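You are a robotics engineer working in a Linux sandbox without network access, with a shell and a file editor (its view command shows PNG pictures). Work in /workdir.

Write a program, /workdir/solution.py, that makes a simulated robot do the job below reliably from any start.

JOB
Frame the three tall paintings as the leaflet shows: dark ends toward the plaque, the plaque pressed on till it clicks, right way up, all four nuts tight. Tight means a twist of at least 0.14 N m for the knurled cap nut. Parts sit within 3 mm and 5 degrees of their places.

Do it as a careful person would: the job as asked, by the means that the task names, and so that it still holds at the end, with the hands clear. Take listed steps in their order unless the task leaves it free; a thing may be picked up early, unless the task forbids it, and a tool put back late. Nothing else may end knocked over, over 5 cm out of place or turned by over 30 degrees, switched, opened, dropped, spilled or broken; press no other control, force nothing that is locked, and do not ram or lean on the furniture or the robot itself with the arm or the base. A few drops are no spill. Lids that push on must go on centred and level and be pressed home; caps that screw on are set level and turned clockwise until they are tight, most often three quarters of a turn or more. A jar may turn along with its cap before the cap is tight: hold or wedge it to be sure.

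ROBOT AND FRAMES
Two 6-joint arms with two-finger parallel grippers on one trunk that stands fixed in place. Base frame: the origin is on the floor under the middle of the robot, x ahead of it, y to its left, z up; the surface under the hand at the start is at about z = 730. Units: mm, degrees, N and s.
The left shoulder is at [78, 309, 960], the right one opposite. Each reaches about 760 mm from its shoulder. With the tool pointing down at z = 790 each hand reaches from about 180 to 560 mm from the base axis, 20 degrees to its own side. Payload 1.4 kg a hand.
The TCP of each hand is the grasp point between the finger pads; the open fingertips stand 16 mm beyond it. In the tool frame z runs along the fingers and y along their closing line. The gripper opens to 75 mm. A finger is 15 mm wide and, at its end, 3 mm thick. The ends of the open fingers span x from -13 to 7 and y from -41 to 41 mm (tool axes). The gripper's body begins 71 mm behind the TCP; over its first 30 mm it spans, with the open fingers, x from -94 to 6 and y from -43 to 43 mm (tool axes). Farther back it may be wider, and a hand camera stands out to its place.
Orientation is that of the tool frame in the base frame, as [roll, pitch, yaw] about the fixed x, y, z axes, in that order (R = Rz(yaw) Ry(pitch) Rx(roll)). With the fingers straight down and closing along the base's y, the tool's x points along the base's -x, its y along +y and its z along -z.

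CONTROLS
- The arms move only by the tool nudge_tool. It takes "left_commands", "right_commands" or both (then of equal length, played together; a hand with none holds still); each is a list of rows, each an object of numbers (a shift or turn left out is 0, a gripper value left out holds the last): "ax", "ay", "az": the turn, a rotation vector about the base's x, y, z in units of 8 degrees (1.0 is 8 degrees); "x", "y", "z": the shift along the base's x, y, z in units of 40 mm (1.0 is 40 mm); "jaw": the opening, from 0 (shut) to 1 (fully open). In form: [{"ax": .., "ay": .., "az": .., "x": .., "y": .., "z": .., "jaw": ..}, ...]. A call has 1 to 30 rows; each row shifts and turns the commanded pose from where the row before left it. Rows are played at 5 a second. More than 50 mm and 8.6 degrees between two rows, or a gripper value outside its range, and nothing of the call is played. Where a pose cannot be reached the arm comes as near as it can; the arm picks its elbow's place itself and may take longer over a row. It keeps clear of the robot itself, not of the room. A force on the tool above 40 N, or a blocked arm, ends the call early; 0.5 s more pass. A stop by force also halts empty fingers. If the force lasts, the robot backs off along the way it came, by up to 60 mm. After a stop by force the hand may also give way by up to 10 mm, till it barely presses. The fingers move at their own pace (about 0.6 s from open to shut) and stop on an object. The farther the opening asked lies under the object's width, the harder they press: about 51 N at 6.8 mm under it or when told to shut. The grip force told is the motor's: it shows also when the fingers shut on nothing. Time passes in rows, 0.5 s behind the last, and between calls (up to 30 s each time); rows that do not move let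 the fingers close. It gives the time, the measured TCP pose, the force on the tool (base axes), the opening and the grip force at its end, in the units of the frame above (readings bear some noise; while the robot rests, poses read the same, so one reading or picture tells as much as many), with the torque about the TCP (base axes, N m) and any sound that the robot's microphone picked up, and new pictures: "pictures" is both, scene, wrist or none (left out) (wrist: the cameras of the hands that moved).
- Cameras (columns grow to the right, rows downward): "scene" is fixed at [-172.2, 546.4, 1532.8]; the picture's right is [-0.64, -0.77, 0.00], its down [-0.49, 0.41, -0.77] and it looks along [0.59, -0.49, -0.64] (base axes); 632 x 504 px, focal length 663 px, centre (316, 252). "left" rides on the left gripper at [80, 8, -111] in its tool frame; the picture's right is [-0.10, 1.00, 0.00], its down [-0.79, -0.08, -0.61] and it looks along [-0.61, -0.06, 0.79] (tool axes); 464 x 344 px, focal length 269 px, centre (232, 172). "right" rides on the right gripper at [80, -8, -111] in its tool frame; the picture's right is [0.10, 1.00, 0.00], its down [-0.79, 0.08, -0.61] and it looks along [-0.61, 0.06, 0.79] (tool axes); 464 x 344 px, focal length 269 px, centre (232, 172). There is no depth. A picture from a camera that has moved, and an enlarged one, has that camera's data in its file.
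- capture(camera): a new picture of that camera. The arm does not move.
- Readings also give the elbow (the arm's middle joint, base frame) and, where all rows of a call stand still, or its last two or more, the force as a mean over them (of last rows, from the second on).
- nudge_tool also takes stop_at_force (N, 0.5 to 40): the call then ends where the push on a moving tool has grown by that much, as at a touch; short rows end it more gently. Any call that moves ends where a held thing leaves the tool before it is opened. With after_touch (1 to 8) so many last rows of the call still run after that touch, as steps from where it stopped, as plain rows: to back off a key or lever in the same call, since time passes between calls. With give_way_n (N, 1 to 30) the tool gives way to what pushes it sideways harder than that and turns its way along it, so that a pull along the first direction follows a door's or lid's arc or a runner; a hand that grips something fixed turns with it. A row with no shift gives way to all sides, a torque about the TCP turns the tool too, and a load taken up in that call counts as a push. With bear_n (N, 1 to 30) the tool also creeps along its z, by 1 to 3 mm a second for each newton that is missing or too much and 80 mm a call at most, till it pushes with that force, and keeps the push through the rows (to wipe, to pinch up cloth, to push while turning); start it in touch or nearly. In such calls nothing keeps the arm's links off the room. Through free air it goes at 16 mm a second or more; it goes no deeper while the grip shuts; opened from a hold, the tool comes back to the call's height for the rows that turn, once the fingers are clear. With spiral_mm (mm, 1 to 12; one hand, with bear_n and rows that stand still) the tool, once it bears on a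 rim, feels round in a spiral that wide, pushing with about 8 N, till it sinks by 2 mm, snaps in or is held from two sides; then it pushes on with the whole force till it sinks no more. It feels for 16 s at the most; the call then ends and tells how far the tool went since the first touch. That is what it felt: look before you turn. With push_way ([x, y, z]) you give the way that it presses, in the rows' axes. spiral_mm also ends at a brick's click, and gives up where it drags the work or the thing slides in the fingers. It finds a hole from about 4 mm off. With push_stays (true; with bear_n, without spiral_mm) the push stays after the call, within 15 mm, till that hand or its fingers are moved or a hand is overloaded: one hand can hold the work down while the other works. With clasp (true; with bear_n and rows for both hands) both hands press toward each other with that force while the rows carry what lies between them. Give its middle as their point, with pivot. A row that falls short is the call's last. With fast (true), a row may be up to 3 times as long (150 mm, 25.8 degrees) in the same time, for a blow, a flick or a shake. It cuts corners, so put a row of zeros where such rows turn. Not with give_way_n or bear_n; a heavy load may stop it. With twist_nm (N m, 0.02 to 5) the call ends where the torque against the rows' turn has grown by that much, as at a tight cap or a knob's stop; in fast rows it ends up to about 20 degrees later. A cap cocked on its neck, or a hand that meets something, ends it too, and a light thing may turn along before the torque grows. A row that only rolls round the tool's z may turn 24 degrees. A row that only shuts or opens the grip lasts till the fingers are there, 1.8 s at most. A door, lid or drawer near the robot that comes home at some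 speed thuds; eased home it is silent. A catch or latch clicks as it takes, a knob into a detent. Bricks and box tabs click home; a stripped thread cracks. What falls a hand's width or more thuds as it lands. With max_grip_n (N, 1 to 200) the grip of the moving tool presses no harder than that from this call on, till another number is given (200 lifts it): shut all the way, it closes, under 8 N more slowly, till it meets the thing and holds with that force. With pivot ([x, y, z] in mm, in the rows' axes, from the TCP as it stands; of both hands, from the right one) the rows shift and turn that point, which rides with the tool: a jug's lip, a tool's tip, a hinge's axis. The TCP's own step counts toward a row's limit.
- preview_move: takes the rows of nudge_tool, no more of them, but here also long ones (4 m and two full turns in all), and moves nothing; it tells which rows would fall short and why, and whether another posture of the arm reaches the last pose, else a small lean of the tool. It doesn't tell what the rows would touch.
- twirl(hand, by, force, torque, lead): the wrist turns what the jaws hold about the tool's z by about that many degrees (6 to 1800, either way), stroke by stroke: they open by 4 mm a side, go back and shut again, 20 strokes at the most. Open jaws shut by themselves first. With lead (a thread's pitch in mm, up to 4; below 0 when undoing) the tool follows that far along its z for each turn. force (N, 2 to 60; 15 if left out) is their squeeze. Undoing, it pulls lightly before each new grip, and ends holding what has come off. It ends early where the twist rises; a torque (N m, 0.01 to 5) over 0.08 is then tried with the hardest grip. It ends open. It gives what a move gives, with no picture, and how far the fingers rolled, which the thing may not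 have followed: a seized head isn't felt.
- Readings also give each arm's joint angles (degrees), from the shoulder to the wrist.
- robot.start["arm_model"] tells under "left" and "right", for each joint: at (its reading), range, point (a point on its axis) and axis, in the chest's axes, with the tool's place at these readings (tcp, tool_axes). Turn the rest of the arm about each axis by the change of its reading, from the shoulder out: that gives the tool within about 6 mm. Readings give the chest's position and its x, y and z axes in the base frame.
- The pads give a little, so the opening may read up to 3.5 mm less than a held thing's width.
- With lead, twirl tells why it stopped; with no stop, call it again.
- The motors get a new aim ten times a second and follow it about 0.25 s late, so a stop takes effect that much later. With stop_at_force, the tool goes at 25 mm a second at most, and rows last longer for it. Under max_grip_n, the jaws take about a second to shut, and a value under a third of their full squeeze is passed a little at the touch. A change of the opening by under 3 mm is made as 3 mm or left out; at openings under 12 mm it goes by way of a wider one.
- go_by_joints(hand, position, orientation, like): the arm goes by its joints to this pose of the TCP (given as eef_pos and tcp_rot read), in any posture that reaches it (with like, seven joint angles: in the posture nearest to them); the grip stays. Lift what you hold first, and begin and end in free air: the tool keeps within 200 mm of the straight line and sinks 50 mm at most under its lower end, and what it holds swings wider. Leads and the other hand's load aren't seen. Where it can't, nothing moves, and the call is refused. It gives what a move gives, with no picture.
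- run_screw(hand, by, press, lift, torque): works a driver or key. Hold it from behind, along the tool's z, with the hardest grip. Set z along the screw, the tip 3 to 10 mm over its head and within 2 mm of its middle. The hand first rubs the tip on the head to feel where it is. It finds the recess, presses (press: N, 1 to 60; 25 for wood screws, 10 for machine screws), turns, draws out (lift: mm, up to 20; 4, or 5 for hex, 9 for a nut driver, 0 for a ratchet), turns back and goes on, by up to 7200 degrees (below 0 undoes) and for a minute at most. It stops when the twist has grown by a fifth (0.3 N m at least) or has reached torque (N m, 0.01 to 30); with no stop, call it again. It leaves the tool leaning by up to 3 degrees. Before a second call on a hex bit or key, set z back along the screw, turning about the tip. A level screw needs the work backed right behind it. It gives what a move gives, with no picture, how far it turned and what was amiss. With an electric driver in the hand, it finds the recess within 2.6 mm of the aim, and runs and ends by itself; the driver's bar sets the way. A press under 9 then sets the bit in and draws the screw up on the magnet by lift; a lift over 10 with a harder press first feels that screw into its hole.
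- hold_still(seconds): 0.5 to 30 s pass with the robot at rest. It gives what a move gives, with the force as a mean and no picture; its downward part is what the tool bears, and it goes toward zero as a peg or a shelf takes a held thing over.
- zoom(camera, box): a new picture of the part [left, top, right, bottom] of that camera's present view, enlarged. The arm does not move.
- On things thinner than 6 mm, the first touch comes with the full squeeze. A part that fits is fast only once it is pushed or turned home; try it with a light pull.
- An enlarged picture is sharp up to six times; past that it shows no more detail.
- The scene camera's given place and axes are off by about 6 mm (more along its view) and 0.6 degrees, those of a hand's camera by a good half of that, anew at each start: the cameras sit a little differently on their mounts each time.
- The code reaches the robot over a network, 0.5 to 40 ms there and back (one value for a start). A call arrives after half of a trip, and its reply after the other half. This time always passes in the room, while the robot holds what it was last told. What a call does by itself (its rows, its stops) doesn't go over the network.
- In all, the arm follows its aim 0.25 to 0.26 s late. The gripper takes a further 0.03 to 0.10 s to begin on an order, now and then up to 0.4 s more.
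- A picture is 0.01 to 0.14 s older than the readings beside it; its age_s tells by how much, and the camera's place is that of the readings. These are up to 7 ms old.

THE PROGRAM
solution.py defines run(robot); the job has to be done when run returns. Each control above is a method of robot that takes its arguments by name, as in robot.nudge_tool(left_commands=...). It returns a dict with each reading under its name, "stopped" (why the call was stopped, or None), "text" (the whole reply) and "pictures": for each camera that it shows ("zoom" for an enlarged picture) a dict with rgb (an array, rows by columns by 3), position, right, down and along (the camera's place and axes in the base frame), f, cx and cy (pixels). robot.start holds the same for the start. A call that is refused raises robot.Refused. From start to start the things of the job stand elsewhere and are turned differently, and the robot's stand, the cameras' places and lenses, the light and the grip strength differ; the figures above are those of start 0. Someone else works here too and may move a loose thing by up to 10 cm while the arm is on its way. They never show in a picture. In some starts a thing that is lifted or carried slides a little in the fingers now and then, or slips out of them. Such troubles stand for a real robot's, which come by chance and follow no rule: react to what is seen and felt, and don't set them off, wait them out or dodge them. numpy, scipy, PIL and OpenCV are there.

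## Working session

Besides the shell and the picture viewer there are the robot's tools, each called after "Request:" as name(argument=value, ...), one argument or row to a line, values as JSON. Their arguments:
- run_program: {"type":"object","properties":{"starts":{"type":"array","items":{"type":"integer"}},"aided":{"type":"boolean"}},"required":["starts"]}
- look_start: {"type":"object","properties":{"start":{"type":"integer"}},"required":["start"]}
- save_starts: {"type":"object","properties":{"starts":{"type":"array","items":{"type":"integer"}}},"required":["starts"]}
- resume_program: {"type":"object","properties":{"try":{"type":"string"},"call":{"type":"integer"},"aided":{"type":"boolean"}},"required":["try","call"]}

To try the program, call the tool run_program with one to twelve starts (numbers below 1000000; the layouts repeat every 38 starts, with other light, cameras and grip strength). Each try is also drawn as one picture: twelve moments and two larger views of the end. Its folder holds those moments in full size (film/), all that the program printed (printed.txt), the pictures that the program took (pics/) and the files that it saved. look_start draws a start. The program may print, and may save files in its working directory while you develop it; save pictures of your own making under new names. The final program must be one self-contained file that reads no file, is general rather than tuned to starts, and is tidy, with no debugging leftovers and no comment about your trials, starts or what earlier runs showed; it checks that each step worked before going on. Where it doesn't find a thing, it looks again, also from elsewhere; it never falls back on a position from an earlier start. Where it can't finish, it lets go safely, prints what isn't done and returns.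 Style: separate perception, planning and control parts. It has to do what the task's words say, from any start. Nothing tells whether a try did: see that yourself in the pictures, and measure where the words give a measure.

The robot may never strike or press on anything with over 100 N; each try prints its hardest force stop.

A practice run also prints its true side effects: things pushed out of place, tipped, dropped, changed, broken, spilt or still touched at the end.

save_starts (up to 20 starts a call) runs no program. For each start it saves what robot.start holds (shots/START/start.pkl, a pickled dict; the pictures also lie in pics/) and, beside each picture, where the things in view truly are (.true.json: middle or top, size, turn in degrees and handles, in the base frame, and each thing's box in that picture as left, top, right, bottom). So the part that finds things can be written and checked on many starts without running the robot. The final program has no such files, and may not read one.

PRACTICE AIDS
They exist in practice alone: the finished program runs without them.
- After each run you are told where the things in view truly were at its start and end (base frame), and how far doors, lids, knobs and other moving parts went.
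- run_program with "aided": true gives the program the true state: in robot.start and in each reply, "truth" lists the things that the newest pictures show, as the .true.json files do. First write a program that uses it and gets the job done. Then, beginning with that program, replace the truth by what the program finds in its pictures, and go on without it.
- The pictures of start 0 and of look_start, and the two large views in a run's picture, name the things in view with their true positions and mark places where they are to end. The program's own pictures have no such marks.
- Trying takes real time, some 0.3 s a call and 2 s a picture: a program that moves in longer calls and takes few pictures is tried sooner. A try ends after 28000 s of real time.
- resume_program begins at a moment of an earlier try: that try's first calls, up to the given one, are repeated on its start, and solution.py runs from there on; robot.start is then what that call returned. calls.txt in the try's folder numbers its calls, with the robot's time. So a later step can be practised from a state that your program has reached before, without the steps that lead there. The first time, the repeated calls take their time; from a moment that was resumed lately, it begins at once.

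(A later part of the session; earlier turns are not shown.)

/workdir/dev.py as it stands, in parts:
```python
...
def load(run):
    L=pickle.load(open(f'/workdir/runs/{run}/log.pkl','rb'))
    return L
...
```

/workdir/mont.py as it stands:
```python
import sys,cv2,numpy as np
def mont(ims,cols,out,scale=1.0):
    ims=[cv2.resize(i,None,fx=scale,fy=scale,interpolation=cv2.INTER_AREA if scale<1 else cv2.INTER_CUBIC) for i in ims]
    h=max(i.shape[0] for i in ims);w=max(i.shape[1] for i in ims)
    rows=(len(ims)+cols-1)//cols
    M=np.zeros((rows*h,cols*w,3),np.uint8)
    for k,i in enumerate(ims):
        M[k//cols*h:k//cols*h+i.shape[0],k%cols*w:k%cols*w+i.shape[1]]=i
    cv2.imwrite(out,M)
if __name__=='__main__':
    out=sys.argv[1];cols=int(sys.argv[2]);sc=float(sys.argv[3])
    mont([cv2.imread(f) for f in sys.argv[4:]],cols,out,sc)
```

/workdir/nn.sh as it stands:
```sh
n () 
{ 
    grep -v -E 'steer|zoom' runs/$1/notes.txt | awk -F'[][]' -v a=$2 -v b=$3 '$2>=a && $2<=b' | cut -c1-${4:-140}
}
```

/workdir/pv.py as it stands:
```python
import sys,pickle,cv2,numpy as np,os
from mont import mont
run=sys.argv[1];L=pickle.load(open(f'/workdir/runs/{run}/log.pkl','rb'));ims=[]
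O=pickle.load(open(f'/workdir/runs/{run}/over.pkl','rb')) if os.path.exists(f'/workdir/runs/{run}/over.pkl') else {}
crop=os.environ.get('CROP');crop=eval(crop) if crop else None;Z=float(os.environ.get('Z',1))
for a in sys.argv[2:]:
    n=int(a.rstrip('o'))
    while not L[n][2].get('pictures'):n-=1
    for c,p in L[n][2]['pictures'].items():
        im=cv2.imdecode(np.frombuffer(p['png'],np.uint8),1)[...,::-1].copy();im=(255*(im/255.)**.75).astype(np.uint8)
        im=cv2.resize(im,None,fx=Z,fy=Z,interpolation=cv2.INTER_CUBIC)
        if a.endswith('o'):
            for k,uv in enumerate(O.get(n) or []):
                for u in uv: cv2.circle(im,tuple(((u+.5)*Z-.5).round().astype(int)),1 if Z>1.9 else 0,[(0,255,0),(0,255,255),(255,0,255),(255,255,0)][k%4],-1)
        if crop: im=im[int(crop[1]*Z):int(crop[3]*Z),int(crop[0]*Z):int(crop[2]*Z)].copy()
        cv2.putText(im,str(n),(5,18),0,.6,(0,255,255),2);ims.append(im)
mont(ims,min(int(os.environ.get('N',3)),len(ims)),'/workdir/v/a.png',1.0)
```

```bash
cd /workdir; source nn.sh; n 030_start32 1490 1800 150 | grep -v "ground\|align\|near\|jumped" ; echo;  n 030_start17 1040 1303 150 | grep -v "ground\|align\|near\|jumped"; echo; n 030_start19 900 1300 120 | grep -v "ground\|align\|near\|jumped" | tail -32
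```

```text
[1504] land 0.47 0.75 [ 0.5  -1.53 10.11  0.97  0.4   1.91] [0.85 0.54 2.29 0.23]
[1507] shaken 0.46 0.77 [ 0.43 -1.65 10.14  0.83  0.31  1.9 ] [0.84 0.52 2.17 0.23]
[1507] RETRY
[1519] land 0.46 0.8 [-0.68  0.92  6.82  1.9   0.45  1.37] [0.97 0.46 2.56 0.25]
[1525] strokes right 170 -16
[1543] stroke 5.52 [0.07] 16.8 178.9 0.46 0.8
[1568] stroke 2.25 [0.07 0.11 0.04 0.08 0.11 0.1  0.1  0.12 0.08 0.09 0.06] 17.1 178.87 0.46 0.8
[1582] stroke 3.57 [0.1] 17.8 179.1 0.46 0.8
[1596] stroke 4.18 [0.08] 17.8 179.03 0.46 0.8
[1608] stroke 4.14 [0.09] 16.8 178.93 0.46 0.8
[1624] stroke 4.07 [0.09] 17.1 178.8 0.46 0.8
[1636] stroke 3.78 [0.07] 17.8 178.84 0.46 0.8
[1644] SETBACK a nut doesn't run down its stud
[1651] ===== nut right True 1.08 33.0 -16 [510.28 -37.   764.91] 0.04
[1656] follow 0.54 [-0.11  0.55 -0.58 -0.03  0.15 -0.  ]
[1659] follow 0.57 [-0.17  0.41 -0.6   0.06  0.31 -0.02]
[1662] follow 0.56 [-0.18  0.37 -0.66  0.08  0.38 -0.03]
[1665] follow 0.56 [-0.22  0.32 -0.68  0.16  0.5  -0.03]
[1672] lifted 0.55 0.75  [-1.06  0.25 -0.53 -0.  ]
[1678] over 0.52 0.79 [10.49  9.26 10.57  2.03 -2.16 -0.85] [-1.03  0.17 -0.76 -0.01]
[1678] SETBACK the nut has slid too far in the fingers
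[1690] set down [-3.59 -5.72 -0.59 -1.01  1.02 -0.13]
[1709] examine nut [506.4  -47.65 775.09] 2.69 2 0.6 0.6 3.35 [506.2  -49.34 767.69]
[1709] ===== nut right True 1.22 33.0 -16 [507.84 -40.84 764.93] 0.05
[1714] follow 0.58 [ 0.07 -0.19  0.33 -0.08 -0.51  0.02]
[1717] follow 0.56 [ 0.06 -0.17  0.37 -0.07 -0.66  0.02]
[1720] follow 0.57 [ 0.15 -0.35  0.43 -0.11 -0.71  0.03]
[1723] follow 0.57 [ 0.08 -0.35  0.43 -0.1  -0.61  0.02]
[1730] lifted 0.58 0.77  [-0.53 -0.35  1.77 -0.02]
[1736] over 0.56 0.79 [ 1.87 16.17  6.32  3.12 -1.63 -0.67] [-0.39 -0.35  1.68 -0.04]
[1763] land 0.59 0.76 [-3.21  6.56  3.43  1.47  0.26 -1.23] [ 0.19 -0.46  3.47 -0.12]
[1763] gauged 5.77 [-3.21  6.56  3.43  1.47  0.26 -1.23]
[1790] land 0.59 0.82 [-2.43  7.47  3.53  1.83 -0.62  0.98] [ 0.64 -0.65  5.33 -0.2 ]
[1796] strokes right 190 -8

[1042] land 0.63 0.76 [ 4.49  1.77  8.78  1.05 -0.59  0.96] [-0.31  0.24  0.91  0.06]
[1042] gauged 0.42 [ 4.28  2.39  9.18  1.05 -0.59  0.96]
[1067] land 0.53 0.81 [-0.16  0.85  6.05  1.85  0.28 -1.73] [ 0.29 -0.5   1.85  0.08]
[1073] strokes right 190 -8
[1089] stroke 5.64 [0.06] 16.9 -89.71 0.53 0.81
[1104] stroke 5.32 [0.09] 16.7 -89.64 0.53 0.81
[1116] stroke 5.01 [0.07] 16.7 -89.6 0.53 0.81
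[1128] stroke 3.91 [0.06] 16.7 -89.87 0.53 0.81
[1144] stroke 4.17 [0.11] 16.7 -89.79 0.53 0.81
[1156] stroke 4.29 [0.03] 16.7 -89.8 0.53 0.81
[1172] stroke 3.97 [0.08] 16.7 -89.82 0.53 0.81
[1184] stroke 3.69 [0.05] 16.7 -89.82 0.53 0.81
[1192] SETBACK a nut doesn't run down its stud
[1199] strokes right 190 -8
[1221] stroke 2.2 [0.06 0.06 0.04 0.08 0.08 0.08 0.09 0.09 0.1  0.12 0.08 0.09] 16.7 -89.83 0.62 0.62
[1248] stroke 1.69 [0.11 0.14 0.08 0.16 0.14 0.11 0.14 0.13 0.16 0.21 0.17 0.18] 16.9 -89.83 0.62 0.62
[1271] stroke 1.18 [0.05 0.03 0.05 0.06 0.08 0.04 0.05 0.08 0.07 0.11 0.07 0.12] 16.7 -89.81 0.62 0.62
[1296] stroke 0.85 [0.06 0.02 0.07 0.11 0.1  0.07 0.05 0.09 0.07 0.25 0.4  0.33] 17.8 -90.04 0.62 0.62
[1303] CHECKPOINT tight t 1693.1 cpu 80.87

[901] land 0.51 0.74 [-3.25  2.91  9.42 -0.66  0.65 -0.98] [ 0.09  1.48  1.42 -0.06]
[901] gauged -0.22 [-3.12  3.09  9.21 -0.66  0.64 -0.98]
[909] land 0.54 0.77 [-0.01  0.09  6.31 -1.76  0.14 -3.54] [ 0.21  1.4   2.02 -0.07]
[915] strokes left 110 -24
[932] stroke 6.5 [0.08] 17.7 2.55 0.54 0.77
[948] stroke 6.22 [0.09] 16.8 2.52 0.54 0.77
[964] stroke 5.97 [0.08] 17.7 2.59 0.54 0.77
[978] stroke 5.7 [0.09] 16.8 2.43 0.54 0.77
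[994] stroke 5.37 [0.11] 17.7 2.39 0.54 0.77
[1009] stroke 5.07 [0.08] 17.2 2.34 0.54 0.77
[1022] stroke 4.68 [0.09] 17.2 2.25 0.54 0.77
[1034] stroke 4.46 [0.09] 17.9 2.36 0.54 0.77
[1049] stroke 4.2 [0.11] 16.8 2.26 0.54 0.77
[1061] stroke 3.85 [0.1] 17.9 2.25 0.54 0.77
[1074] stroke 3.61 [0.12] 17.2 2.32 0.54 0.77
[1087] stroke 3.35 [0.09] 17.7 2.21 0.54 0.77
[1102] stroke 3.06 [0.09] 17.7 2.16 0.54 0.77
[1115] stroke 2.8 [0.06] 16.8 2.22 0.54 0.77
[1133] stroke 2.46 [0.07 0.09 0.12 0.1  0.11 0.11 0.07] 17.9 2.27 0.54 0.77
[1155] stroke 2.2 [0.1  0.09 0.14 0.09 0.1  0.11 0.08] 16.8 2.21 0.54 0.77
[1174] stroke 2.01 [0.11 0.11 0.12 0.11 0.08 0.08 0.07] 17.7 2.1 0.54 0.77
[1196] stroke 1.65 [0.13 0.09 0.08 0.11 0.1  0.14 0.12] 16.8 1.98 0.54 0.77
[1215] stroke 1.38 [0.06 0.11 0.08 0.1  0.07 0.1  0.12] 17.7 2.01 0.54 0.77
[1235] stroke 1.13 [0.08 0.11 0.07 0.1  0.19 0.38 0.23] 17.9 2.02 0.54 0.77
[1253] !! nudge_tool stopped in row 4 (left hand): the held thing left the tool; the commanded pose is now the measured 
[1255] stroke 0.95 [0.28 0.19] 0.0 1.99 0.54 0.77
[1272] !! nudge_tool stopped in row 4 (left hand): the held thing left the tool; the commanded pose is now the measured 
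[1274] stroke 0.72 [0.33 0.17] 0.0 1.18 0.54 0.77
[1293] stroke 0.7 [0.39 0.2  0.28 0.4 ] 17.7 0.36 0.54 0.77
[1300] CHECKPOINT tight t 1662.4 cpu 76.74
```

```bash
cd /workdir; source nn.sh; n 030_start32 1519 1652 150 | grep "jumped"; grep -E "^ *(15[3-9][0-9]|16[0-5][0-9])\b" runs/030_start32/calls.txt | grep -i "capture\|zoom" | cut -c1-60 | head -30; python3 - <<'E'
import pickle
O=pickle.load(open('/workdir/runs/030_start32/over.pkl','rb'));print([k for k in O if 1500<k<1700])
E
```

```text
[1551]    jumped board 0.49 0.72 [ 0.67  5.53 -0.02 -0.01  0.01 -0.05]
[1551]    jumped long rail 0.14 0.7 [-0.42 -3.64 -2.86 -0.7  -0.81 -0.74]
[1551]    jumped nut 0.1 0.52 [-1.37 -3.93 -1.66  0.12 -0.64 -0.02]
[1576]    jumped pink painting 0.54 0.71 [-1.31 -3.63 -0.96  0.57  0.54 -0.63]
[1576]    jumped blue painting 0.58 0.73 [-0.16 -3.73  0.18  0.91 -0.1  -0.73]
[1604]    jumped orange painting 0.64 0.74 [-0.64 -3.63 -0.7   1.1   0.18 -0.47]
[1604]    jumped short rail 0.58 0.76 [-0.4  -1.61 -0.09  1.97  0.5  -0.68]
[1651]    jumped nut 0.22 0.57 [-0.38 -4.05 -1.1   0.13  2.29 -0.01]
1534 1985.9 s capture
1535 1985.9 s zoom
1550 2013.2 s capture
1551 2013.2 s zoom
1575 2047.9 s capture
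1576 2047.9 s zoom
1589 2071.7 s capture
1590 2071.8 s zoom
1603 2095.3 s capture
1604 2095.3 s zoom
1615 2115.9 s capture
1616 2115.9 s zoom
1631 2142.5 s capture
1632 2142.5 s zoom
1643 2163.1 s capture
1644 2163.1 s zoom
1651 2173.7 s capture
1655 2178.7 s capture
1656 2178.7 s zoom
1658 2180.3 s capture
1659 2180.3 s zoom
[1651, 1676, 1699]
```

```bash
cd /workdir; source nn.sh; n 030_start17 1073 1230 150 | grep "jumped"; for s in 0 2 5 17 19 32; do echo $s $(grep -c "jumped board" runs/030_start$s/notes.txt) $(grep -c "jumped" runs/030_start$s/notes.txt); done; grep -h "jumped board" runs/030_start{0,2,5,19,32}/notes.txt | cut -c1-100 | head -40; N=4 Z=0.75 python3 pv.py 030_start32 1534 1535 1550 1551
```

```text
[1124]    jumped board 0.61 0.76 [ 0.12  3.21  0.01 -0.01 -0.02 -0.08]
[1124]    jumped short rail 0.16 0.6 [-0.98 -1.32 -3.68 -0.52 -0.92 -0.56]
[1124]    jumped nut 0.16 0.57 [ 0.68 -3.09  0.14  0.35 -2.14  0.02]
[1136]    jumped blue painting 0.47 0.74 [-1.15 -0.48 -0.18  0.59  0.11  0.14]
[1164]    jumped long rail 0.57 0.73 [ 0.05 -1.48 -0.32  0.14 -0.48 -0.25]
0 0 1
2 0 11
5 0 33
17 1 27
19 1 14
32 2 43
[1343]    jumped board 0.5 0.67 [ 0.34 -2.1   0.04 -0.03 -0.02 -0.09]
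[833]    jumped board 0.34 0.65 [ 2.2   0.1   0.21  0.05 -0.04  0.43]
[1551]    jumped board 0.49 0.72 [ 0.67  5.53 -0.02 -0.01  0.01 -0.05]
```

View /workdir/v/a.png

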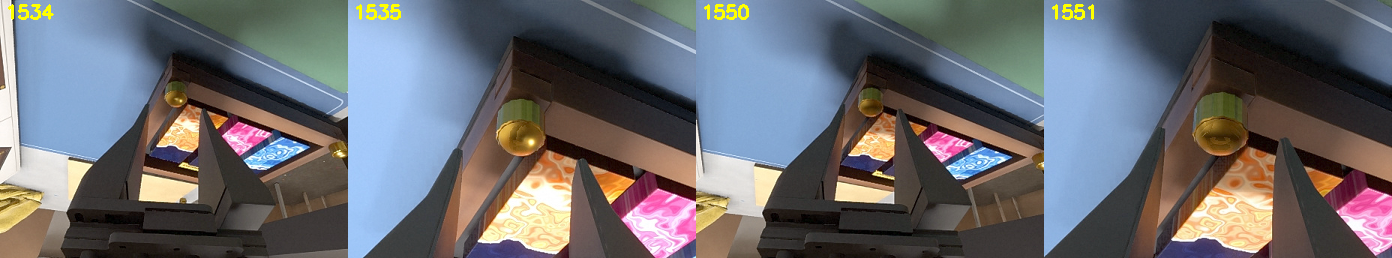

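```bash
cd /workdir; ls shots | head -50 | tr '\n' ' '; python3 - <<'E'
import cv2,glob
from mont import mont
ims=[cv2.imread(glob.glob(f'/workdir/shots/{s}/pics/*scene.png')[0]) for s in (14,9,0,7,27,35)]
mont(ims,3,'/workdir/v/a.png',0.8)
E
```

```text
0 1 10 11 12 13 14 15 16 17 18 19 2 20 21 22 23 24 25 26 27 28 29 3 30 31 32 33 34 35 36 37 4 5 6 7 8 9 
```

View /workdir/v/a.png

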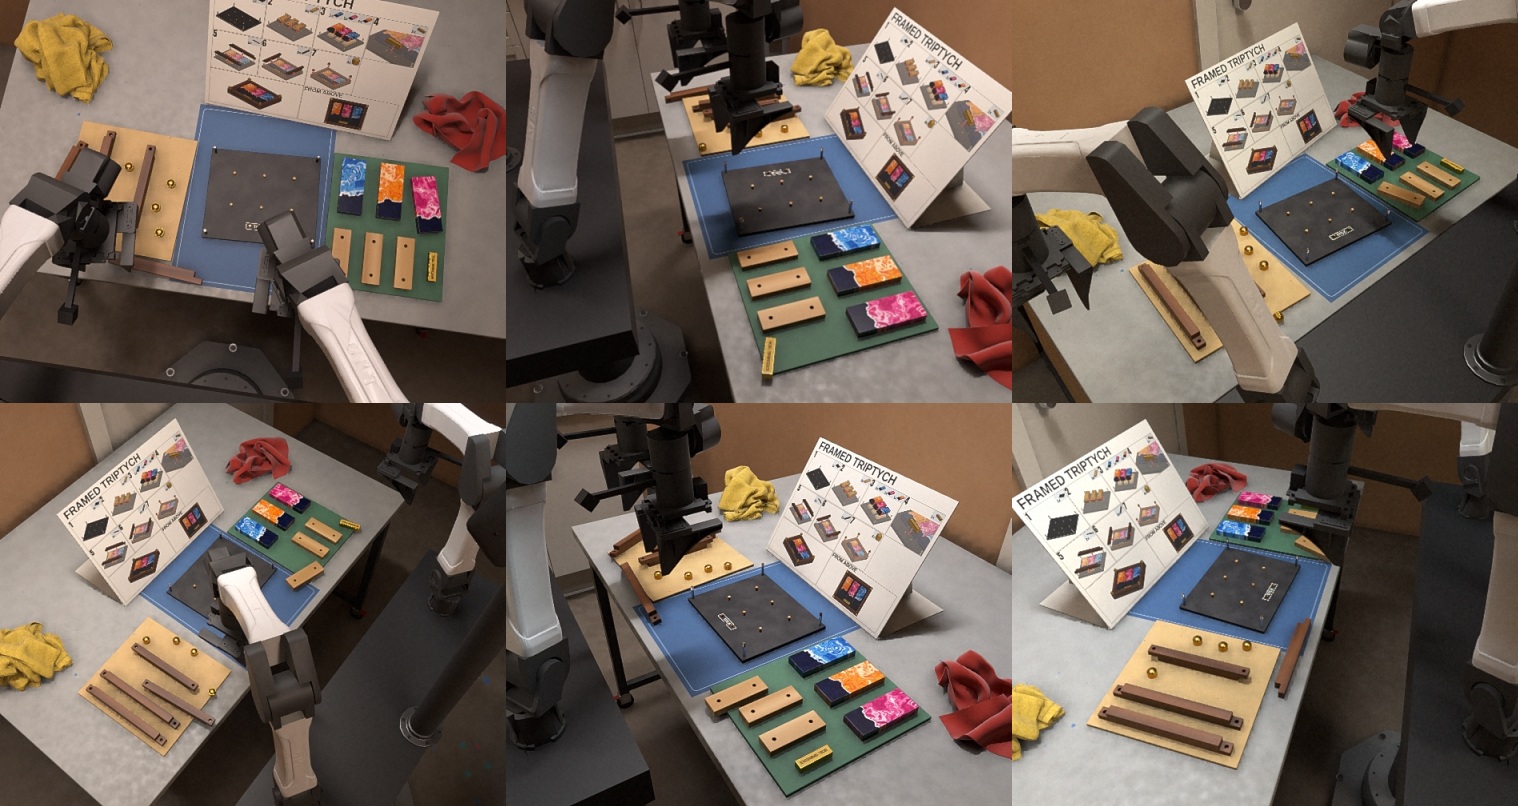

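```bash
cd /workdir; source nn.sh; n 030_start0 422 560 150 | grep -v "ground" | head -36; N=4 Z=0.75 python3 pv.py 030_start0 430 435 436 439
```

```text
[422] seated? 0.68 [-0.67 -0.74 -0.17  0.29 -0.13  0.08]
[422] CHECKPOINT blue painting t 528.4 cpu 45.49
[427] examine plaque [ 347.14 -514.67  745.3 ] 1.48 1 0.64 0.67 0.34 [ 348.51 -515.5   737.46]
[427] reads 0.31
[432] reads 0.75
[432] ===== plaque right True 5.96 74.0 20 [ 334.31 -142.07  740.22] 0.05
[437] follow 0.46 [-0.51  1.39  0.4  -0.01 -0.03  0.25]
[440] follow 0.42 [-0.51  1.39  0.4  -0.01 -0.03  0.25]
[440] SETBACK the plaque is no longer where it was
[452] examine plaque [ 347.7  -514.15  745.27] 0.26 1 0.64 0.65 0.5 [ 348.84 -515.19  737.12]
[452] reads 0.44
[452] ===== plaque right True 5.95 74.0 20 [ 334.28 -142.29  740.21] 0.05
[457] follow 0.51 [-0.43  0.04  0.44  0.04 -0.02  0.21]
[460] follow 0.4 [-0.43  0.04  0.44  0.04 -0.02  0.21]
[460] SETBACK the plaque is no longer where it was
[472] examine plaque [ 347.29 -514.1   745.42] 0.26 1 0.64 0.67 0.43 [ 348.74 -515.02  736.7 ]
[472] reads 0.42
[472] ===== plaque right True 5.95 74.0 20 [ 334.34 -142.44  740.21] 0.05
[477] follow 0.46 [-0.3   0.4   0.29  0.04 -0.01  0.02]
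[480] follow 0.42 [-0.2   0.44  0.52  0.18 -0.01 -0.05]
[480] SETBACK the plaque is no longer where it was
[492] examine plaque [ 347.96 -514.48  745.24] 0.21 1 0.64 0.67 0.48 [ 349.21 -515.69  736.5 ]
[492] reads 0.4
[492] ===== plaque right True 5.95 74.0 20 [ 334.29 -142.42  740.21] 0.05
[497] follow 0.48 [-0.67  0.76  0.52  0.04 -0.04  0.11]
[500] follow 0.4 [-0.67  0.76  0.52  0.04 -0.04  0.11]
[500] SETBACK the plaque is no longer where it was
[522] examine plaque [ 348.12 -514.8   745.17] 0.19 3 0.69 0.69 0.43 [ 348.29 -515.02  737.99]
[522] reads 0.98
[522] ===== plaque right True 5.93 74.0 20 [ 334.39 -142.64  740.2 ] 0.05
[528] follow 0.49 [-0.4   0.35  0.44  0.1  -0.03 -0.18]
[531] follow 0.42 [-0.1   0.36  0.6   0.11 -0.04 -0.28]
[531] SETBACK the plaque is no longer where it was
[553] examine plaque [ 347.95 -514.62  745.38] 0.19 3 0.69 0.69 0.5 [ 348.03 -514.91  737.99]
[553] reads 0.9
[553] ===== plaque right True 5.89 74.0 20 [ 334.4  -142.64  740.2 ] 0.06
```

View /workdir/v/a.png

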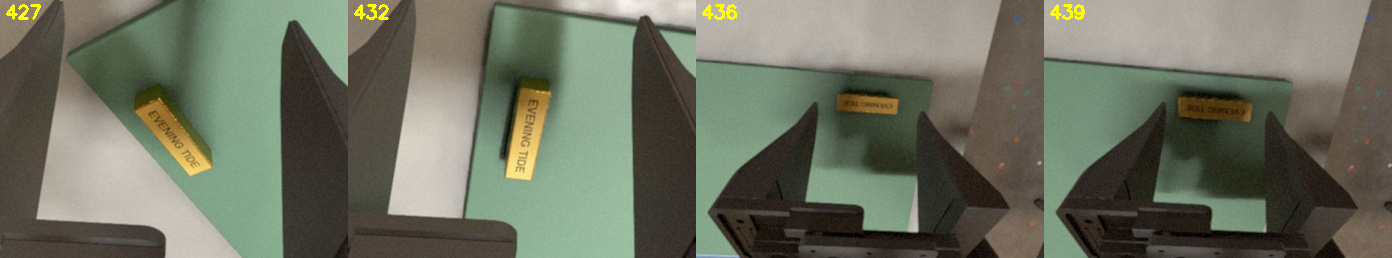

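```bash
cd /workdir; sed -n 75,146p src/a_geom.py; source nn.sh;  n 030_start17 925 1030 150 | grep -v "ground" | head -30; n 030_start0 560 900 150 | grep -B8 "too far" | head -20
```

```text
def raised(T, height):
    return shifted(T, EZ * height)


def swung(T, centre, turn):
    """T turned about the upright line through centre."""
    return pose(centre, rot(EZ * turn)) @ shifted(T, -centre)


def yaw_of(T):
    return np.degrees(np.arctan2(T[1, 0], T[0, 0]))


def tilt_of(T):
    return np.degrees(np.arccos(np.clip(T[2, 2], -1, 1)))


# ======================================================================
# Arm kinematics. Joint 1 and joint 6 count anticlockwise seen from above for both arms.
# ======================================================================

BASES = {'left': np.array([60.0, 300.0, 960.0]), 'right': np.array([60.0, -300.0, 960.0])}
SHOULDER_OUT, UPPER_ARM, WRIST_DROP = 20.0, 264.0, 74.0
FOREARM, FOREARM_BEND = np.hypot(245.0, 60.0), np.degrees(np.arctan2(60.0, 245.0))
WRIST_IN_TOOL = np.array([-44.0, 0.0, -166.3])
TOOL_DOWN = np.diag([-1.0, 1.0, -1.0])
JOINT_LOW = np.array([-100.0, -40.0, 22.0, -84.0, -80.0, -115.0])
JOINT_HIGH = np.array([100.0, 110.0, 170.0, 84.0, 80.0, 115.0])


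def joint_axes(hand, q):
    """A point on each joint's axis, the axes, and the TCP's orientation."""
    upper, fore, last = np.radians([q[1], q[1] + q[2] - FOREARM_BEND, q[1] + q[2] + q[3]])
    links = [(0, 0, 0), (SHOULDER_OUT, 0, 0)]
    links += [(length * np.sin(a), 0, length * np.cos(a))
              for length, a in ((UPPER_ARM, upper), (FOREARM, fore), (WRIST_DROP, last))]
    swing = rot(EZ * q[0])
    pitched = swing @ rot(EY * (q[1] + q[2] + q[3] - 180))
    rolled = pitched @ rot(EX * q[4])
    points = BASES[hand] + np.cumsum(links + [(0, 0, 0)], axis=0) @ swing.T
    axes = np.array([EZ, swing[:, 1], swing[:, 1], swing[:, 1], pitched[:, 0], rolled[:, 2]])
    return points, axes, rolled @ rot(EZ * q[5]) @ TOOL_DOWN


def forward(hand, q):
    """Pose of the TCP at the joint angles q."""
    points, _, R = joint_axes(hand, q)
    return pose(points[5] - R @ WRIST_IN_TOOL, R)


def inverse(hand, T):
    """Joint angles for the TCP pose T (elbow up); beyond the arm's length, those of the stretched arm."""
    w = apply(T, WRIST_IN_TOOL) - BASES[hand]
    swing = np.degrees(np.arctan2(w[1], w[0]))
    M = rot(EZ * -swing) @ T[:3, :3] @ TOOL_DOWN
    side = np.degrees(np.arcsin(np.clip(-M[1, 2], -1, 1)))
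    last = np.degrees(np.arctan2(M[0, 2], M[2, 2])) + 180
    spin = np.degrees(np.arctan2(M[1, 0], M[1, 1]))
    r = np.hypot(w[0], w[1]) - SHOULDER_OUT - WRIST_DROP * np.sin(np.radians(last))
    z = w[2] - WRIST_DROP * np.cos(np.radians(last))
    c = np.clip((r * r + z * z - UPPER_ARM ** 2 - FOREARM ** 2) / (2 * UPPER_ARM * FOREARM), -1, 0.9925)
    bend = np.arccos(c)
    upper = np.degrees(np.arctan2(r, z) - np.arctan2(FOREARM * np.sin(bend), UPPER_ARM + FOREARM * c))
    elbow = np.degrees(bend) + FOREARM_BEND
    return np.array([swing, upper, elbow, last - upper - elbow, side, spin])


def jacobian(hand, q):
    """The TCP's step for one degree of each joint, in columns."""
    points, axes, R = joint_axes(hand, q)
    return np.c_[np.radians(np.cross(axes, points[5] - R @ WRIST_IN_TOOL - points)), axes].T
[930] examine nut [510.03 231.2  746.06] 0.4 2 0.49 0.5 2.08 [510.42 231.71 736.77]
[930] ===== nut left True 2.81 33.0 -32 [523.94 -73.73 764.85] 0.01
[936] follow 0.6 [-0.13  0.12  0.11  0.01 -0.01 -0.  ]
[939] follow 0.54 [-0.19  0.1   0.15  0.03 -0.03 -0.  ]
[942]    jumped short rail 0.4 0.71 [ 0.46  0.66 10.06  2.83 -0.51 -0.01]
[942] follow 0.56 [-0.26  0.13  0.17  0.06 -0.03 -0.  ]
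[948] follow 0.58 [-0.25  0.12  0.19  0.1  -0.04 -0.  ]
[955]    jumped short rail 0.15 0.6 [ 0.43  0.68 -6.31  1.7   0.27  0.24]
[955] lifted 0.58 0.71  [-0.28 -1.07  1.63 -0.01]
[961] over 0.62 0.67 [ 2.22 -1.74 30.11  0.37  0.24  0.21] [-0.31 -1.12  2.    0.  ]
[961] SETBACK the nut has slid too far in the fingers
[972] set down [0.12 0.92 0.87 0.32 0.2  0.13]
[991]    jumped orange painting 0.74 0.86 [ 1.21 -1.17 -2.67 -2.58  0.44  0.15]
[991] examine nut [509.41 232.2  746.56] 1.28 2 0.5 0.5 2.56 [509.54 232.22 737.48]
[991] ===== nut left True 4.24 33.0 -32 [523.71 -73.17 764.83] 0.01
[996] follow 0.63 [ 0.04 -0.08  0.09  0.05 -0.02 -0.  ]
[999] follow 0.54 [-0.04 -0.05  0.13  0.09 -0.01 -0.  ]
[1002] follow 0.54 [-0.09 -0.01  0.16  0.16 -0.01 -0.  ]
[1005] follow 0.55 [-0.2   0.03  0.16  0.24  0.02 -0.  ]
[1012]    jumped orange painting 0.65 0.85 [ 0.83  0.09  2.74 -1.69 -0.99  0.68]
[1012] lifted 0.7 0.76  [-0.58  0.47 -0.11  0.01]
[1018]    jumped short rail 0.43 0.74 [-0.74 -0.95 -0.42 -1.66  0.62 -1.01]
[1018] over 0.68 0.66 [ 0.99  0.59 28.49 -0.02  0.05  0.06] [-0.53  0.44  0.17  0.03]
[1021] near 0.6 0.72 [ 0.24  2.3  20.96  0.33  0.09  0.19] [-0.46  0.41  0.34  0.05]
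[1025] align 0.66 0.68 [ 4.15  0.32 13.68  0.16 -0.37  1.4 ] [-0.43  0.38  0.46  0.05]
[1028] align 0.68 0.68 [ 5.57  1.03 13.65  0.35 -0.58  2.2 ] [-0.38  0.34  0.59  0.05]
[615] ===== plaque right True 5.81 30.0 20 [ 334.24 -142.92  740.18] 0.06
[620] follow 0.58 [-0.02 -0.26  0.25  0.1  -0.2   0.19]
[623] follow 0.58 [ 0.16 -0.19  0.41  0.51 -0.34  0.17]
[626] follow 0.59 [ 0.06 -0.27  0.54  0.81 -0.45  0.13]
[629] follow 0.59 [ 0.03 -0.29  0.58  1.11 -0.6   0.1 ]
[636] lifted 0.65 None  [ 1.86  1.72 -0.95 -0.03]
[642]    jumped pink painting 0.64 0.84 [-0.01 -0.6  -2.74 -1.98 -0.33  0.15]
[642] over 0.68 0.73 [ 2.97  2.72 52.71  0.93 -1.05 -0.44] [ 1.94  1.57 -1.31 -0.  ]
[642] SETBACK the plaque has slid too far in the fingers
```

```bash
cd /workdir; cat lib53.py; ls an5*.py; cat an54.py | head -30; cat ed.py; cat devp.py | head -30
```

```text
exec(open('/workdir/solution.py').read())
import glob,re
def pic(p): return {**p,'rgb':cv2.imdecode(np.frombuffer(p['png'],np.uint8),1)}
def viewat(W,L,n):
    c,p=list(L[n][2]['pictures'].items())[0]; hand=L[n][1]['camera']; k=n
    while hand+'_eef_pos' not in L[k][2]: k-=1
    r=L[k][2]; q=inverse(hand,pose(r[hand+'_eef_pos'],Rotation.from_euler('xyz',r[hand+'_tcp_rot'],degrees=True).as_matrix()))
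    return W.aim(View(hand,pic(p),q,np.zeros(6),r[hand+'_opening'],W.cameras[hand].local))
def nutsh(r,rs,rd):
    shape = Shape((19, 19, 16)); shape.post(0, 0, 0, 11, rs, 5); shape.ring(0, 0, 0, r, 24); shape.ring(0, 0, 0, 3.3, 10); shape.ring(0, 0, 11, r, 24)
    for a in np.radians(np.arange(10, 90, 10)): shape.turned.append((0, 0, 11 + 5 * np.sin(a), rd * np.cos(a), -rd / 5 * np.tan(a)))
    return shape
def plsh(i):
    s=block_shape((60,16,14),3); top=s.points[:,2]>13.9; s.points[top,:2]=np.clip(s.points[top,:2],(-30+i,-8+i),(30-i,8-i)); return s
import sys
def mk(d):
    v=View.__new__(View);v.__dict__.update(d);return v
D=[(s,n,t,mid,[mk(v) for v in a],[mk(v) for v in b]) for s,n,t,mid,a,b in pickle.load(open('/tmp/nuts.pkl','rb'))]
def variant(v,scale,mode):
    v=copy.copy(v)
    if scale!=1:
        v.rgb=cv2.resize(v.rgb,None,fx=scale,fy=scale,interpolation=cv2.INTER_AREA);v.clear=cv2.resize(v.clear,v.rgb.shape[1::-1],interpolation=cv2.INTER_NEAREST)
        v.f*=scale;v.centre=(v.centre+.5)*scale-.5;v.size=np.array(v.rgb.shape[1::-1])
    if mode:
        lg=np.log(v.rgb+8);g=lg.mean(2,keepdims=True)
        v.rgb=np.float32(60+100*(lg-g)+mode*(g-4))
    return v
def hyp(views,mid,az=45,sp=12):
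    ways=[(np.eye(3),3)]+[(rot(EZ*a)@rot(EY*t),sp) for t in (30,90) for a in range(0,360,az)]+[(rot(EY*180),3)]
    out=[]
    for R,s in ways:
        T=pose(mid-R[:,2]*8,R);turn=lever(pose(mid),T)@both(R);cov=turn@np.diag(np.square([2.5,2.5,2.5,s,s,.1]))@turn.T
        F=[fit_edges([v],SHAPES['nut'],T,cov,[]) for v in views]
        ax=unit(np.sum([f.T[:3,2] for f in F],0))
        out.append((np.mean([f.match for f in F]),np.degrees(np.arccos(ax[2]))))
    return np.array(out)
an5.py
an50.py
an51.py
an52.py
an53.py
an54.py
an55.py
an56.py
an5b.py
exec(open('lib53.py').read())
from mont import mont
ims=[]
for s,n,t,mid,Z,V in D:
    if (s,n) not in ((0,142),(18,152),(32,154),(14,205)):continue
    for v in Z:
        best=None
        for a in range(0,360,30):
            R=rot(EZ*a)@rot(EY*t);T=pose(mid-R[:,2]*8,R);turn=lever(pose(mid),T)@both(R);cov=turn@np.diag(np.square([2.5,2.5,2.5,6,6,.1]))@turn.T
            f=fit_edges([v],SHAPES['nut'],T,cov,[])
            if not best or f.match>best.match:best=f
        uv,nn,J=visible_edges(v,SHAPES['nut'],best.T,[]);o,st=edge_candidates(v,uv,nn,3);m=(st*np.exp(-.5*o**2)).max(1)
        c=v.project(apply(best.T,EZ*8))[0].astype(int);K=2.5
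        im=cv2.resize((255*(v.rgb[c[1]-60:c[1]+60,c[0]-60:c[0]+60,::-1]/255)**.75).astype(np.uint8),None,fx=K,fy=K,interpolation=cv2.INTER_CUBIC)
        for u,k in zip(uv,m):cv2.circle(im,tuple(((u-c+60+.5)*K).astype(int)),2,(0,255,0) if k>.4 else (0,0,255),-1)
        cv2.putText(im,f'{s} {best.match:.2f}',(3,14),0,.5,(0,255,255),1);ims.append(im)
mont(ims,4,'v/a.png',1.0)
def sub(p,*pairs):
    p='/workdir/src/'+p;s=open(p).read()
    for a,b in zip(pairs[::2],pairs[1::2]):
        assert s.count(a)>=1,(p,a)
        s=s.replace(a,b)
    open(p,'w').write(s)
def between(p,a,b,new):
    p='/workdir/src/'+p;s=open(p).read();i=s.index(a);j=s.index(b,i+1) if b else len(s)
    open(p,'w').write(s[:i]+new+s[j:])
import os
os.environ['OPENBLAS_NUM_THREADS']='1';os.environ['OMP_NUM_THREADS']='1'
from dev import *
from truth import truth
import time
note=lambda *a:None
for f in ('a_geom','b_shapes','c_track','d_world','e_find','f_plan'):
    if os.path.exists(f'/workdir/src/{f}.py'): exec(compile(open(f'/workdir/src/{f}.py').read(),f'/workdir/src/{f}.py','exec'))
KIND={'frame back board':'board','mounting cleat':'cleat','tall orange painting':'orange painting','tall pink painting':'pink painting','tall blue painting':'blue painting','title plaque':'plaque','long frame rail':'long rail','short frame rail':'short rail','knurled cap nut':'nut'}
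SET=[0,1,2,9,14,17,19,27,29,32,34,35]
def survey(s):
    L=load(f'011_start{s}');N=pickle.load(open(f'/workdir/runs/011_start{s}/notes.pkl','rb'))
    return [View(h,pic(L[n][2]['pictures'][h]),inverse(h,m),inverse(h,c)-inverse(h,m),75,camera_in_tool(h)) for n,t,h,c,m in N if t=='survey']
def true_things(s):
    out=[]
    for t in truth(s%38):
        if t['name'] in KIND:
            k=KIND[t['name']];c=np.array(t['centre']);h=22 if k=='board' else SHAPES[k].size[2]/2
            out.append((k,flat_pose(c[0],c[1],c[2]-h,t['yaw']+(90 if k=='cleat' or 'painting' in k else 0)),t.get('tilt',0)))
    return out
def show(view,bodies,scale=1.5,mask=True):
    im=cv2.resize((255*(view.rgb[...,::-1]/255)**.75).astype(np.uint8),None,fx=scale,fy=scale,interpolation=cv2.INTER_CUBIC)
    for i,(S,T) in enumerate(bodies):
        uv,n,J=visible_edges(view,S,T,bodies[:i]+bodies[i+1:])
        if not len(uv):continue
        o,st=edge_candidates(view,uv,n,3);m=(st*np.exp(-.5*o**2)).max(1)
        for u,k in zip(uv,m): cv2.circle(im,tuple(((u+0.5)*scale*16-8).astype(int)),14,(0,255,0) if k>0.3 else (0,0,255),-1,cv2.LINE_AA,4)
    if mask: cv2.drawContours(im,[(c*scale).astype(int) for c in cv2.findContours(1-view.clear,0,1)[0]],-1,(255,255,0),1)
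    return im
```

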